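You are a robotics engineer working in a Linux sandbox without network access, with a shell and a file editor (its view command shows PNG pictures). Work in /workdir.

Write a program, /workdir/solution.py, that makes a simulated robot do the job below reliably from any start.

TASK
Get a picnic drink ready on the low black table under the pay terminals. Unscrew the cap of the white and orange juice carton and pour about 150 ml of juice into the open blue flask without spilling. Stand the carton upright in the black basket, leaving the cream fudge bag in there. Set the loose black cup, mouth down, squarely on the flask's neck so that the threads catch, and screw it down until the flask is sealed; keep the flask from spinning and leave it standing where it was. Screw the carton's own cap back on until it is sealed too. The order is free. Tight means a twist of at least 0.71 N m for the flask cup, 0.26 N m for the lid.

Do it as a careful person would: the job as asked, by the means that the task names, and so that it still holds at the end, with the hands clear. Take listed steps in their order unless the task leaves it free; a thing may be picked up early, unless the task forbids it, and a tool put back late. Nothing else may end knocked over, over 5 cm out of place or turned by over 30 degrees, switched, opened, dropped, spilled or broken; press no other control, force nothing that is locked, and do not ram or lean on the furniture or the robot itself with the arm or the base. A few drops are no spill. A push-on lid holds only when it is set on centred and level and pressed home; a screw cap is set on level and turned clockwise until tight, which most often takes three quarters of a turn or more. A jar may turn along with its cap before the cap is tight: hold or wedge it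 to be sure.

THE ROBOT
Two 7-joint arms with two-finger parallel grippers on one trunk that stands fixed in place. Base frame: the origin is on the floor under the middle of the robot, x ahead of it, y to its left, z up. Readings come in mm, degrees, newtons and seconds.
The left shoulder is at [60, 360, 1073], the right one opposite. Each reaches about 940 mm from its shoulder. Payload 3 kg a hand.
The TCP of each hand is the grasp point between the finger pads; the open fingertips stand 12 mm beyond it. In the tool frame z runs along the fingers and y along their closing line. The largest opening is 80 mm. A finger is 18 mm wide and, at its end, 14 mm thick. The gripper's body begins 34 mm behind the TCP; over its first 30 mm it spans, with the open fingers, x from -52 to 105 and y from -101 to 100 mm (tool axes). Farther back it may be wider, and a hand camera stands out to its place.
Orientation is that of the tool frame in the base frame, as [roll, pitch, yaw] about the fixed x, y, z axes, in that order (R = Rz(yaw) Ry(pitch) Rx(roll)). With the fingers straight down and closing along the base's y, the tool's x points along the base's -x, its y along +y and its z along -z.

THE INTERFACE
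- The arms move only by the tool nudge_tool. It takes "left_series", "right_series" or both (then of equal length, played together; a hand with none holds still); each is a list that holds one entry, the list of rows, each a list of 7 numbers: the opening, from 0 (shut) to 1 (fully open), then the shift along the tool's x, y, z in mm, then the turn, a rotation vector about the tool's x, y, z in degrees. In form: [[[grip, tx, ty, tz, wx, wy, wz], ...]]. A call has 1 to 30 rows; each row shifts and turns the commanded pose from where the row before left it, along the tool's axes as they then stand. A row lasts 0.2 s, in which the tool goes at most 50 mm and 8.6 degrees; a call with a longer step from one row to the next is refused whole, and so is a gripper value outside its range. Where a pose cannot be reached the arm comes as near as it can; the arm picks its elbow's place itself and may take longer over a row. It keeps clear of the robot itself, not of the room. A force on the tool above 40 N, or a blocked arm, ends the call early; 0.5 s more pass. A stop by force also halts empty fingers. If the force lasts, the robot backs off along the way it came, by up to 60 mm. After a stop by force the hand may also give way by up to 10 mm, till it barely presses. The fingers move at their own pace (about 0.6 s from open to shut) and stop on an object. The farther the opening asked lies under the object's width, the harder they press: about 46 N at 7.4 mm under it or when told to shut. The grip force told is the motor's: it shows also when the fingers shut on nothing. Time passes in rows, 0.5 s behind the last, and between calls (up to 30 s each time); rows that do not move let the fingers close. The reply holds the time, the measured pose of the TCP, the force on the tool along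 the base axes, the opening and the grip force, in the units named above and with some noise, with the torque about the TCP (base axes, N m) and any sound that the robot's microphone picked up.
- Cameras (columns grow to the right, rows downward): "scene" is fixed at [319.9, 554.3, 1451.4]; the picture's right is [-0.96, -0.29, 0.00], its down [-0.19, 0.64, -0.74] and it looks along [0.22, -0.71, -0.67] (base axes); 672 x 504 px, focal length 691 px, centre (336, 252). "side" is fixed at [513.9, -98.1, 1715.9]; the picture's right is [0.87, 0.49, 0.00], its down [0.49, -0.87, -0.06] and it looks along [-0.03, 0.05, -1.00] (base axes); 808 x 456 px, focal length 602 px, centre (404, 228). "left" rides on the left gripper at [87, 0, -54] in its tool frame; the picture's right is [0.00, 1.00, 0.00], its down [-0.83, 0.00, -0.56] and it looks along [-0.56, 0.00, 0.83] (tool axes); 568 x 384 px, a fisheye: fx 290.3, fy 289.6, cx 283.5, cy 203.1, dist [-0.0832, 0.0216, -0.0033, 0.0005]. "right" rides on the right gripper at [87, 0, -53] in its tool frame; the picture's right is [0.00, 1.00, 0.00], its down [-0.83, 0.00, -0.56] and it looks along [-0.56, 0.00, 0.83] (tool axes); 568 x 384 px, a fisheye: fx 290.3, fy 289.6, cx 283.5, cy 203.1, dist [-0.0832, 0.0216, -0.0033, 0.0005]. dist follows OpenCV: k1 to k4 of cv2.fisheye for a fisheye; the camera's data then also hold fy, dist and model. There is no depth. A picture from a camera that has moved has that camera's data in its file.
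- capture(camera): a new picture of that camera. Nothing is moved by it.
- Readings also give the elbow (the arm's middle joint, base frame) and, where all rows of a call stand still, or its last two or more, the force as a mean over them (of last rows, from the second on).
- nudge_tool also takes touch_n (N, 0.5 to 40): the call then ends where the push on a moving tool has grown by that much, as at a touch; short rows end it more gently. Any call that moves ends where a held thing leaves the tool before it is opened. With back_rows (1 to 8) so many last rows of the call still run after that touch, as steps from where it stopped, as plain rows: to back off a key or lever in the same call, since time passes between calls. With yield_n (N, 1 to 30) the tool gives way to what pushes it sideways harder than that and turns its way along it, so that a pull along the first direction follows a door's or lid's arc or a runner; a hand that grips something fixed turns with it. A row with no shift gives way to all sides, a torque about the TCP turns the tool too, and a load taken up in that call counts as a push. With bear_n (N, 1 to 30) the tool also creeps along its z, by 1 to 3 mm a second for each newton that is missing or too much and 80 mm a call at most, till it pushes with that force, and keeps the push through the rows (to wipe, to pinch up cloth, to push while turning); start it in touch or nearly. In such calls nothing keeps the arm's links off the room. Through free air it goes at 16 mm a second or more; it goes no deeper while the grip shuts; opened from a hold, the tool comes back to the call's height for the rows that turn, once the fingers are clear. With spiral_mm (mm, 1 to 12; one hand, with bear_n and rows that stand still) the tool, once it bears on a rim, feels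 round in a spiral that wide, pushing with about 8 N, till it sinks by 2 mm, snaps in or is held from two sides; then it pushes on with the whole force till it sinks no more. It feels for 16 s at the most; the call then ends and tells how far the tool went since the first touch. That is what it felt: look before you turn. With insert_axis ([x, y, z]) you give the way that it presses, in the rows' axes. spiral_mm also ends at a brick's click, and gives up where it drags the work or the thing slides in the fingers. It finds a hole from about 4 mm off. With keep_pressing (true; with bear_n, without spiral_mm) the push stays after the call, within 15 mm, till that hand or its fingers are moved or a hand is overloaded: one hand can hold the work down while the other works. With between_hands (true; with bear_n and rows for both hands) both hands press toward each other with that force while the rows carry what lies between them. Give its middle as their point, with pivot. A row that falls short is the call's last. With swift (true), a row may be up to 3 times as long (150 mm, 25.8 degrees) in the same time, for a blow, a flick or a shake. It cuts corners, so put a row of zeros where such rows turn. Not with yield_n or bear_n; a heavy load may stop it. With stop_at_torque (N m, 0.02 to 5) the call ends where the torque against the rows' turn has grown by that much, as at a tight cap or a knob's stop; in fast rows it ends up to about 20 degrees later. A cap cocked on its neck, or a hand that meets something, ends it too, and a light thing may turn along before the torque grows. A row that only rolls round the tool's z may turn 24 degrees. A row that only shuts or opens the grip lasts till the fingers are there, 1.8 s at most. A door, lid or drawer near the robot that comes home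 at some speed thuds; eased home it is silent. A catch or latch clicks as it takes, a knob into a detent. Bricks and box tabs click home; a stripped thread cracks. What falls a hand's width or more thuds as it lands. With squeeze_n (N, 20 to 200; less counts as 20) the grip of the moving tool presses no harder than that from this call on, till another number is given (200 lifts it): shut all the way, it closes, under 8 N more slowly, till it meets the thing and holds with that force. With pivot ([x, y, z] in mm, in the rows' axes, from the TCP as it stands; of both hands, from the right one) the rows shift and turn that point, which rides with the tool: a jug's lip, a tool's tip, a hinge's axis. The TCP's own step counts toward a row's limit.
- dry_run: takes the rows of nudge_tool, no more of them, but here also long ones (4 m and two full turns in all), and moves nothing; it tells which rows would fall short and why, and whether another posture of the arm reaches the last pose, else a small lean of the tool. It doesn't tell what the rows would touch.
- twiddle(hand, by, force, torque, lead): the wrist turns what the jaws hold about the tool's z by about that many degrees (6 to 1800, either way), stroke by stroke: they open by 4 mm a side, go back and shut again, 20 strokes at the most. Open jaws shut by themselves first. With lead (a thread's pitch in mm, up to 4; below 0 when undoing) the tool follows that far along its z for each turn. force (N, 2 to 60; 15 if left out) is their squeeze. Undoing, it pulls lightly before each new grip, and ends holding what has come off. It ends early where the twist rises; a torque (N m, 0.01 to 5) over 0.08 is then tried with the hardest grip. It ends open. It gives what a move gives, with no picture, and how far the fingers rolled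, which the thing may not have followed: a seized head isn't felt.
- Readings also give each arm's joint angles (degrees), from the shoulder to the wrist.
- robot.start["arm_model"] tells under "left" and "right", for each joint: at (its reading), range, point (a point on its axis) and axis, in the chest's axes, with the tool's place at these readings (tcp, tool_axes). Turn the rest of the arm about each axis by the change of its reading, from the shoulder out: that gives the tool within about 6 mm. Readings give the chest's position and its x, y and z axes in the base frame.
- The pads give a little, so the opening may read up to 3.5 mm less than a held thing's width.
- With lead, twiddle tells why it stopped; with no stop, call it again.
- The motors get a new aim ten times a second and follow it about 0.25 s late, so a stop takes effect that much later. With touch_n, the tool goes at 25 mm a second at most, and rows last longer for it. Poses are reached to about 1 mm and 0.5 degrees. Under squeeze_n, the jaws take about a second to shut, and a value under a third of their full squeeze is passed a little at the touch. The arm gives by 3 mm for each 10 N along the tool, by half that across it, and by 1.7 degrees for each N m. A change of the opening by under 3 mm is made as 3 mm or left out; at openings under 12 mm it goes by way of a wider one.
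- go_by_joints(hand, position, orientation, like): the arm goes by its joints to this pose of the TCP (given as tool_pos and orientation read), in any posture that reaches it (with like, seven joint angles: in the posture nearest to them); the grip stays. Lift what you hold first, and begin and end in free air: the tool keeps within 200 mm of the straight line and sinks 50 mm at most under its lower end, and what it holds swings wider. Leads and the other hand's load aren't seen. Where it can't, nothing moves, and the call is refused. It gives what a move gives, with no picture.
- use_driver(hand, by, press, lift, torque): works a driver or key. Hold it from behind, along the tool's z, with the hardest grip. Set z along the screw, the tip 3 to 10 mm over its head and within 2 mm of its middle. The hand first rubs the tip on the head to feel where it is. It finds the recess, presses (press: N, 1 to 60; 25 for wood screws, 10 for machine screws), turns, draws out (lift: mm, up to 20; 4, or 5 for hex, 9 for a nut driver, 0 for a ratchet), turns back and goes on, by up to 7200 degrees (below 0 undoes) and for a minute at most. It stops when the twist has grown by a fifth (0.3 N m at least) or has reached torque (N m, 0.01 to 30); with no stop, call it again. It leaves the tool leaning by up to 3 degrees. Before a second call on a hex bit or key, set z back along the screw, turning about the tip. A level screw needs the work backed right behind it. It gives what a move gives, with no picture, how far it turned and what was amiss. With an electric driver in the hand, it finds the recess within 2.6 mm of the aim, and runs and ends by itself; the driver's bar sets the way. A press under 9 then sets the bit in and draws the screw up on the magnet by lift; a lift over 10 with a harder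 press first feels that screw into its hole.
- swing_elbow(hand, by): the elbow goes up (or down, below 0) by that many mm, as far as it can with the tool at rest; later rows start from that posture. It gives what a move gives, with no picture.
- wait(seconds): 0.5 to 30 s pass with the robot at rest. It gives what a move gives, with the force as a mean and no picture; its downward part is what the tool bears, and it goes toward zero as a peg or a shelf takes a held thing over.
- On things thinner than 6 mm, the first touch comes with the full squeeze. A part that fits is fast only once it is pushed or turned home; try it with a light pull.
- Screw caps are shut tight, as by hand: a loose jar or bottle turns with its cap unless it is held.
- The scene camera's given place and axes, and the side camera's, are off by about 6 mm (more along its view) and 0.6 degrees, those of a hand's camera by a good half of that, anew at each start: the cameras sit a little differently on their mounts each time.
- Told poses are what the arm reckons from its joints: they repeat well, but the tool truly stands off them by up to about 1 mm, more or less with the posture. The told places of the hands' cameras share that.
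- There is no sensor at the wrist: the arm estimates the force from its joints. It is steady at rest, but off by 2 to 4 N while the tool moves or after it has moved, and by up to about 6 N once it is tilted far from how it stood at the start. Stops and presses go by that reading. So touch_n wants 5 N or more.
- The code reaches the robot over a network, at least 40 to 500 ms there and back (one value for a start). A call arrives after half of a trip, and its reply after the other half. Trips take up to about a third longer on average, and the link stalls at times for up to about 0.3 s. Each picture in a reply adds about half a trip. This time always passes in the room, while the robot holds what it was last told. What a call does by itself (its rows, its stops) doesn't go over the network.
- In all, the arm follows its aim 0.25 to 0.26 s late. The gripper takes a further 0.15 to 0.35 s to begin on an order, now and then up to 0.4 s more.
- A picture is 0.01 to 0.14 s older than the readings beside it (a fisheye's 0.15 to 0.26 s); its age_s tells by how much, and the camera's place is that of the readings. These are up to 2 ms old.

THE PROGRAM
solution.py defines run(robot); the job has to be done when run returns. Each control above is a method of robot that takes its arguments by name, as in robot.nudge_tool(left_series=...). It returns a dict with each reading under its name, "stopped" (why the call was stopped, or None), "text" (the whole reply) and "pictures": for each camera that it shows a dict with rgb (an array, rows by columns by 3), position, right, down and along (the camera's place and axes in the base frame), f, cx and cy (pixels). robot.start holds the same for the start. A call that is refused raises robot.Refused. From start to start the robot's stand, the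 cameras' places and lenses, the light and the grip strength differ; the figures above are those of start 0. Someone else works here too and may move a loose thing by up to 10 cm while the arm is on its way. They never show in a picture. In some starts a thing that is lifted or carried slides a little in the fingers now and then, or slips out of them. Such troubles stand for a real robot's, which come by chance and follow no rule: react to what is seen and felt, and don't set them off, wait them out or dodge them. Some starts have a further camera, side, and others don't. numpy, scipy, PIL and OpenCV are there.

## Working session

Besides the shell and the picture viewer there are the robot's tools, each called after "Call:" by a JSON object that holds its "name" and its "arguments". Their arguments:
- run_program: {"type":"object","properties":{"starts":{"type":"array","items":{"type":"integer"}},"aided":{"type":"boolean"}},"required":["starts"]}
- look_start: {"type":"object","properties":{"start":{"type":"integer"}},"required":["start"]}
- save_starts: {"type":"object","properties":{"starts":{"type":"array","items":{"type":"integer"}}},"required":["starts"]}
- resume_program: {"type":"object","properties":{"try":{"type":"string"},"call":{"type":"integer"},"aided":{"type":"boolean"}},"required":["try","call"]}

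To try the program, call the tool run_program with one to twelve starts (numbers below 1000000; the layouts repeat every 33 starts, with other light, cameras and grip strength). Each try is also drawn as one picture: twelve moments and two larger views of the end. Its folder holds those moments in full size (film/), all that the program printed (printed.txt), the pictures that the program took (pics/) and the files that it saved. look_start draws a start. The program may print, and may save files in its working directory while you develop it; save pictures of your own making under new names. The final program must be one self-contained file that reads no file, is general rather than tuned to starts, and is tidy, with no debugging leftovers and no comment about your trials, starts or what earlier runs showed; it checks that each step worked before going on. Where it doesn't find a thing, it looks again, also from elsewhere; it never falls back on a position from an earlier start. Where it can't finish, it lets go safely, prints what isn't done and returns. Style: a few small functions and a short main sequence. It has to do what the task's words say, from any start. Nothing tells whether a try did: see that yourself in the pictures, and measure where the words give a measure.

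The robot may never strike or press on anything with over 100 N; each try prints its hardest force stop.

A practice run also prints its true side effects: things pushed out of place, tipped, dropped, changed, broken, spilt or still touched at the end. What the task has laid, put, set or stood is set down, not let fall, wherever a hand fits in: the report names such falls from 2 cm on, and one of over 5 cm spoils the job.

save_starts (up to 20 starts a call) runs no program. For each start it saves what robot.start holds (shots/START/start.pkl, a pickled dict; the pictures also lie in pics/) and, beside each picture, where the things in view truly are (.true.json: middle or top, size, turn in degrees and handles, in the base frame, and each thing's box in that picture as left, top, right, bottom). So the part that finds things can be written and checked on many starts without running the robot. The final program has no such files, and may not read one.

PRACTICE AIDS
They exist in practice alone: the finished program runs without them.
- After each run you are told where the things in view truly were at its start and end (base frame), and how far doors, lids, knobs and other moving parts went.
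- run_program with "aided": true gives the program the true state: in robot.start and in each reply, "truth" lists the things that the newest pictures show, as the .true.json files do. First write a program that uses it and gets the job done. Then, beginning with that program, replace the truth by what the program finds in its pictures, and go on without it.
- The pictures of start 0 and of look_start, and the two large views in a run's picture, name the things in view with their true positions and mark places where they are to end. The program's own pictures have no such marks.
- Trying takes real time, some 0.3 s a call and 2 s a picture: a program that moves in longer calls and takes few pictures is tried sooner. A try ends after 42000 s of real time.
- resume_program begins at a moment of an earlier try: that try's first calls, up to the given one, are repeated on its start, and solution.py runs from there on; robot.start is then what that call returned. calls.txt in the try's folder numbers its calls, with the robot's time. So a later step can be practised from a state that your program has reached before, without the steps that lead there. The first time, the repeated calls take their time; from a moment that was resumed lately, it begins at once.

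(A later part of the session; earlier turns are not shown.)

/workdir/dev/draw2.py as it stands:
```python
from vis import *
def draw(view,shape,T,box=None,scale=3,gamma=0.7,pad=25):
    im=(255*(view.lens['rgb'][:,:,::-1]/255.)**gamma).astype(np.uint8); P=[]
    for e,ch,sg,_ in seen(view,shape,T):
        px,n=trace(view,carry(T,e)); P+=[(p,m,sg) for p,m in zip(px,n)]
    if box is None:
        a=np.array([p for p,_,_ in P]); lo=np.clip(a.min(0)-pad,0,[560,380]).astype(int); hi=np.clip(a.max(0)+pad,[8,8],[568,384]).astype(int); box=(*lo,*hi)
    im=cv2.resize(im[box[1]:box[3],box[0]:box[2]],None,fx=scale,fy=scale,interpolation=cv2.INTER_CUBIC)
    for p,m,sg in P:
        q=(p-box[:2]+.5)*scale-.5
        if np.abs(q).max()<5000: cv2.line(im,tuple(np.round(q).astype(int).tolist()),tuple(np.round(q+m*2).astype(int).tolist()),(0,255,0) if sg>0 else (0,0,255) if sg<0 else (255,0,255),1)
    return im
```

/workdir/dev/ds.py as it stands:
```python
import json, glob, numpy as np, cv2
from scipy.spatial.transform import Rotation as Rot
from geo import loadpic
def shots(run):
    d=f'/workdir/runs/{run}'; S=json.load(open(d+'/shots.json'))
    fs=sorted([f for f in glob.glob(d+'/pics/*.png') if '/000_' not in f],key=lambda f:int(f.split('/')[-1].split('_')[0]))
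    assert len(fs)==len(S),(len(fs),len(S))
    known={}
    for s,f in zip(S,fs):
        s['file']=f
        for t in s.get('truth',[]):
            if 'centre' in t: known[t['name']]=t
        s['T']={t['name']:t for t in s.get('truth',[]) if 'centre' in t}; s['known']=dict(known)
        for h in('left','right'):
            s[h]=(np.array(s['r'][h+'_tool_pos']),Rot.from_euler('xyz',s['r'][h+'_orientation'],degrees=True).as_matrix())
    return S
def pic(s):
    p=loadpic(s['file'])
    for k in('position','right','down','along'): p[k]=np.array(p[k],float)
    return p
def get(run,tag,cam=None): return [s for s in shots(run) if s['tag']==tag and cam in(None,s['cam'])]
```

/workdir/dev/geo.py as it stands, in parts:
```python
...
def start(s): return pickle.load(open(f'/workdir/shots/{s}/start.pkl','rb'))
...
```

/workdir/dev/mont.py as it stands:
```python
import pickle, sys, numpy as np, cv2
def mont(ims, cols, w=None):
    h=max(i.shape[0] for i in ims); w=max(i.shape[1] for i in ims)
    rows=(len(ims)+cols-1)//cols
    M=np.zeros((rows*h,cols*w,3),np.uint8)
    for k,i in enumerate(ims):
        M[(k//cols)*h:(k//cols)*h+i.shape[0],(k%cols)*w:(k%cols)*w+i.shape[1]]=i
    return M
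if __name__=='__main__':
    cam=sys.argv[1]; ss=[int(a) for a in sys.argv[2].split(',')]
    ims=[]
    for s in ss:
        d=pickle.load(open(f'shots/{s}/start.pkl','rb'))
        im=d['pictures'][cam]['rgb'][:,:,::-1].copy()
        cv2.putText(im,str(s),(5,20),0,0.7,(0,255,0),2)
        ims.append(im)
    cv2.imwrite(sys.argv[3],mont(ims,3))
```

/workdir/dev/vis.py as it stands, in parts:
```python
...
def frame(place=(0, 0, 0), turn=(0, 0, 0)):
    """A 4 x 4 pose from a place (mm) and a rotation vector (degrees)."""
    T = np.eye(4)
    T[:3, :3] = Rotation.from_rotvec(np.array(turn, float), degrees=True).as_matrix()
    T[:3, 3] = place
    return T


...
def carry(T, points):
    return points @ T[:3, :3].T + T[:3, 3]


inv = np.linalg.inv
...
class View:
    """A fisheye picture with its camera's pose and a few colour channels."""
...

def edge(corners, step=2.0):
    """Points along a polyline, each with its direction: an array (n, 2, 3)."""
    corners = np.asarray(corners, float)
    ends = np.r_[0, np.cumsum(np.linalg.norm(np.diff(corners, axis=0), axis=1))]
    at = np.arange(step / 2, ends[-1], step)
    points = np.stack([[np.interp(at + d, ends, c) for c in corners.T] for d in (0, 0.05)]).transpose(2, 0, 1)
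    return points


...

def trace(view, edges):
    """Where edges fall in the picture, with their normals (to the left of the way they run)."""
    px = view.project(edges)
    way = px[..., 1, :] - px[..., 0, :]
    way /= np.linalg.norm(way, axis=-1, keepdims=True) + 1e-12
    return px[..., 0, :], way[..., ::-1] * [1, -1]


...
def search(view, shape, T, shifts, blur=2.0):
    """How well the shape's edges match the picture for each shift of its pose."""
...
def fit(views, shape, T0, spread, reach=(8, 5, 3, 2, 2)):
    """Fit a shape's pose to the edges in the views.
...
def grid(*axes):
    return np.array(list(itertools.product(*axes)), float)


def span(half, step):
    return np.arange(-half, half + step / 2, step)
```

View /workdir/dev/m1.png

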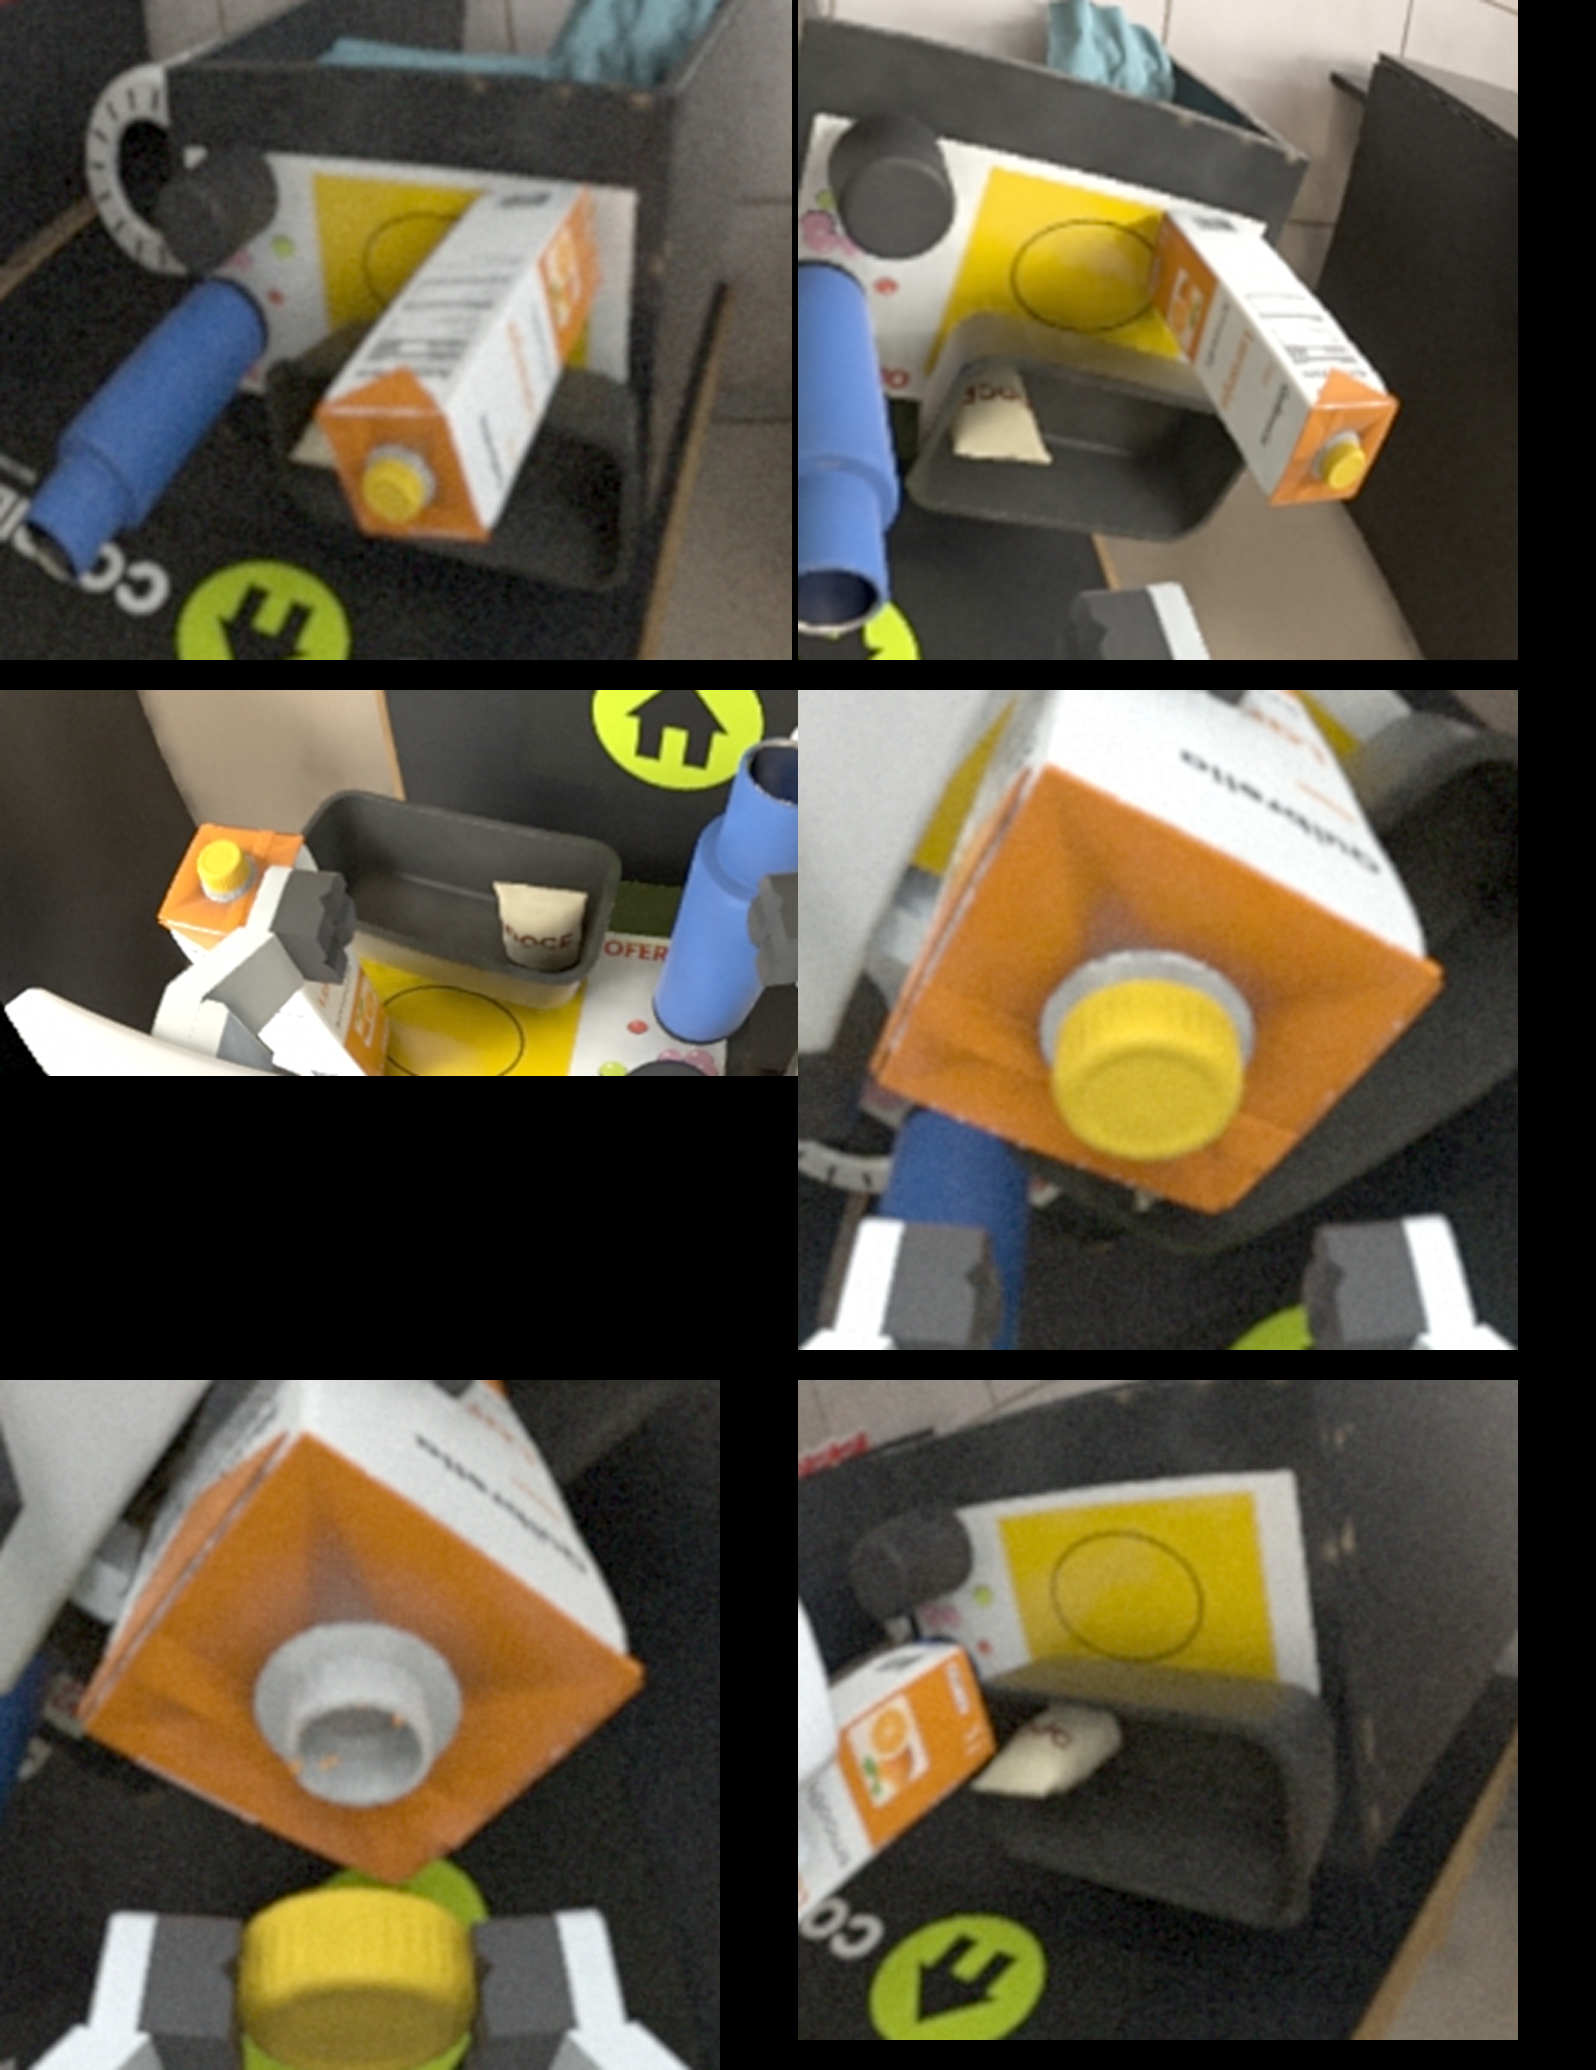

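```bash
cd /workdir/dev; python - <<'E'
import re
s=open('vis.py').read()
a=s.index('def edge('); b=s.index('def trace(')
s=s[:a]+'''def edge(corners, count):
    """So many points along a polyline, each with a second one just ahead: (count, 2, 3)."""
    corners = np.asarray(corners, float)
    ends = np.r_[0, np.cumsum(np.linalg.norm(np.diff(corners, axis=0), axis=1))]
    at = (np.arange(count)[:, None] + [0.5, 0.6]) * ends[-1] / count
    return np.stack([np.interp(at, ends, c) for c in corners.T], axis=-1)


def arc(radius, z, start=0.0, end=-2 * np.pi):
    angle = np.linspace(start, end, 49)
    return np.c_[radius * np.cos(angle), radius * np.sin(angle), np.full(49, z)]


def outline(profile, eye, count):
    """The outline of a round, convex body as seen from eye, clockwise."""
    cloud = np.concatenate([arc(r, z) for r, z in profile])
    rays = cloud - eye
    axis = rays.mean(0) / np.linalg.norm(rays.mean(0))
    right = np.cross(axis, [0.3, 0.5, 0.8])
    flat = rays @ np.c_[right, np.cross(axis, right)] / np.maximum(rays @ axis, 1)[:, None]
    hull = cv2.convexHull(flat.astype(np.float32), returnPoints=False)[:, 0]
    return edge(cloud[np.r_[hull, hull[0]]], count)


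def sleeve(radius, low, high, eye):
    """The borders of the near half of an upright tube, clockwise: left, top, right, foot."""
    facing = np.arctan2(eye[1], eye[0])
    half = np.arccos(radius / max(np.hypot(eye[0], eye[1]), radius + 1))
    top, foot = arc(radius, high, facing - half, facing + half), arc(radius, low, facing + half, facing - half)
    return [foot[-1], top[0]], top, [top[-1], foot[0]], foot


'''+s[b:]
open('vis.py','w').write(s)
E
cat > shapes.py <<'E'
from vis import *
P=dict(fx=9,ftip=9.8,fo=14,fi=9,fk1=16,fk2=25.7,fpad=-5.3,
 cw=34.5,cd=33,cf=34.5,cz=215,cap=180,cs=32.5,csx=32.5,
 lr=13.5,lt=12.3,lh=11,lm=9.5,
 kr=16,kz=222,sr=11,sz=233,si=9.8,
 br=38,bz=6,bt=182,nr=27.5,nz=250,
 ur=36.5,ur2=36,ut=31,um=60,uh=66,
 bl=125,bw=62.5,bh=85,bc=25,bi=8)
def fingers(w):
    def shape(eye):
        x=P['fx']; out=[]
        for s in(1,-1):
            for pts,sign,n in(([(x,P['fi'],9),(x,P['fi'],-5)],-1,14),([(x,9.5,P['ftip']),(x,13.5,P['ftip'])],1,4),([(x,P['fo'],9),(x,P['fo'],-5)],1,14),([(x,P['fk1'],-6.3),(x,P['fk2'],-21)],1,16),([(x-1,8.6,P['fpad']),(x-17,8.4,P['fpad'])],-1,14),([(x,1,P['ftip']),(x,8,P['ftip'])],0,7)):
                p=(np.array(pts,float)+[0,w/2,0])*[1,s,1]; out.append((edge(p[::s],n),'light',sign,4))
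        return out
    return shape
def carton(eye):
    w,f,z=P['cw'],P['cf'],P['cz']; d=P['cd']; out=[]
    for s in(1,-1):
        flip=[s,s,1]
        out.append((edge(np.array([(-d,w,z),(d,w,z)])*flip,24),'orange',1,12))
        if s*eye[0]>f+5: out.append((edge(np.array([(f,w,z),(f,0,P['cap']),(f,-w,z)])*flip,36),'orange',1,12))
        else: out.append((edge(np.array([(f,w,z),(f,-w,z)])*flip,24),'orange',1,12))
    posts=np.array([(a*P['csx'],b*P['cs'],0) for a in(1,-1) for b in(1,-1)])
    side=np.cross(posts-eye,eye*[1,1,0])[:,2]/np.linalg.norm((posts-eye)[:,:2],axis=1)
    for post,way in((posts[side.argmin()],1),(posts[side.argmax()],-1)):
        out.append((edge((post+np.outer([150,200],Z))[::way],16),'light',1,8))
    return out
def lid(eye): return [(outline([(P['lr'],0),(P['lr'],P['lm']),(P['lt'],P['lh'])],eye,60),'yellow',1,12)]
def spout(eye): return [(outline([(P['kr'],P['kz']),(P['sr'],P['sz'])],eye,60),'orange',-1,12)]
def flask(eye):
    a,_,b,foot=sleeve(P['br'],P['bz'],P['bt'],eye); c,top,d,_=sleeve(P['nr'],205,P['nz'],eye)
    return [(edge(e,n),'blue',1,10) for e,n in((a,36),(b,36),(foot,20),(c,14),(d,14),(top,20))]
def cup(eye): return [(outline([(P['ur'],0),(P['ur2'],P['um']),(P['ut'],P['uh'])],eye,120),'light',0,3)]
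def basket(eye):
    def rim(l,w,c):
        pts=np.concatenate([arc(c,P['bh'],-k*np.pi/2,-(k+1)*np.pi/2)+[a*(l-c),b*(w-c),0] for k,(a,b) in enumerate(((1,-1),(-1,-1),(-1,1),(1,1)))]); return edge(np.r_[pts,pts[:1]],160)
    return [(rim(P['bl'],P['bw'],P['bc']),'light',0,2),(rim(P['bl']-P['bi'],P['bw']-P['bi'],P['bc']-P['bi']),'light',-1,2)]
def tool(r,h):
    T=np.eye(4); T[:3,:3]=Rotation.from_euler('xyz',r[h+'_orientation'],degrees=True).as_matrix(); T[:3,3]=r[h+'_tool_pos']; return T
def calib(p,T,w):
    v=View(p); sh=fingers(w); C=v.pose; K=inv(C)@T
    shape=lambda eye:[(carry(K,e),*rest) for e,*rest in sh(eye)]
    G=grid(span(9,1),span(9,1),span(9,3))@C[:3,:3].T; sc=search(v,shape,C,G); C1=frame(G[sc.argmax()])@C
    F,q=fit([v],shape,C1,[4,4,4,.35,.35,.35],(4,3,2,2))
    return inv(F)@C,q
E
cat > data.py <<'E'
from ds import *
from shapes import *
import geo, pickle, os
np.set_printoptions(precision=2,suppress=True,linewidth=200)
STARTS=range(5,17)
def mends(st):
    d=geo.start(st); return {h:calib(d['pictures'][h],tool(d,h),d[h+'_grip_width'])[0] for h in('left','right')}
def truepose(s,name):
    if name=='basket':
        t=[t for t in s['truth'] if 'basket' in t['name']][0]
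        if 'centre' in t: return frame([*t['centre'][:2],556],[0,0,t['yaw']])
        return frame([*t['top'][:2],556],[0,0,t['yaw']])
    t=s['T'][dict(carton='juice carton',spout='juice carton',lid='lid',flask='vacuum flask',cup='flask cup')[name]]
    h=dict(carton=233,spout=233,lid=11,flask=253,cup=66.4)[name]; z=(t['centre'][2]*2+sum(t['foot_top_z']))/4-h/2
    return frame([*t['centre'][:2],556 if abs(z-556)<.8 else z],[0,0,t['yaw']])
SH=dict(carton=carton,lid=lid,spout=spout,flask=flask,cup=cup,basket=basket)
E
python - <<'E'
from data import *
from draw2 import draw
from mont import mont
st=6; M=mends(st); S=shots(f'011_start{st}'); ims=[]
for tag,cam,name in[('carton765','right','carton'),('held','right','carton'),('lid830','left','carton'),('lid830','left','lid'),('spout840','left','spout'),('body740','right','flask'),('cup610','right','cup'),('level','right','basket'),('lift','right','spout')]:
    s=[s for s in S if s['tag']==tag and s['cam']==cam][0]; im=draw(View(pic(s),M[cam]),SH[name],truepose(s,name),scale=3); k=min(660/im.shape[1],560/im.shape[0])
    ims.append(draw(View(pic(s),M[cam]),SH[name],truepose(s,name),scale=3*k))
cv2.imwrite('m1.png',mont(ims,3))
E
```

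```text
(no output)
```

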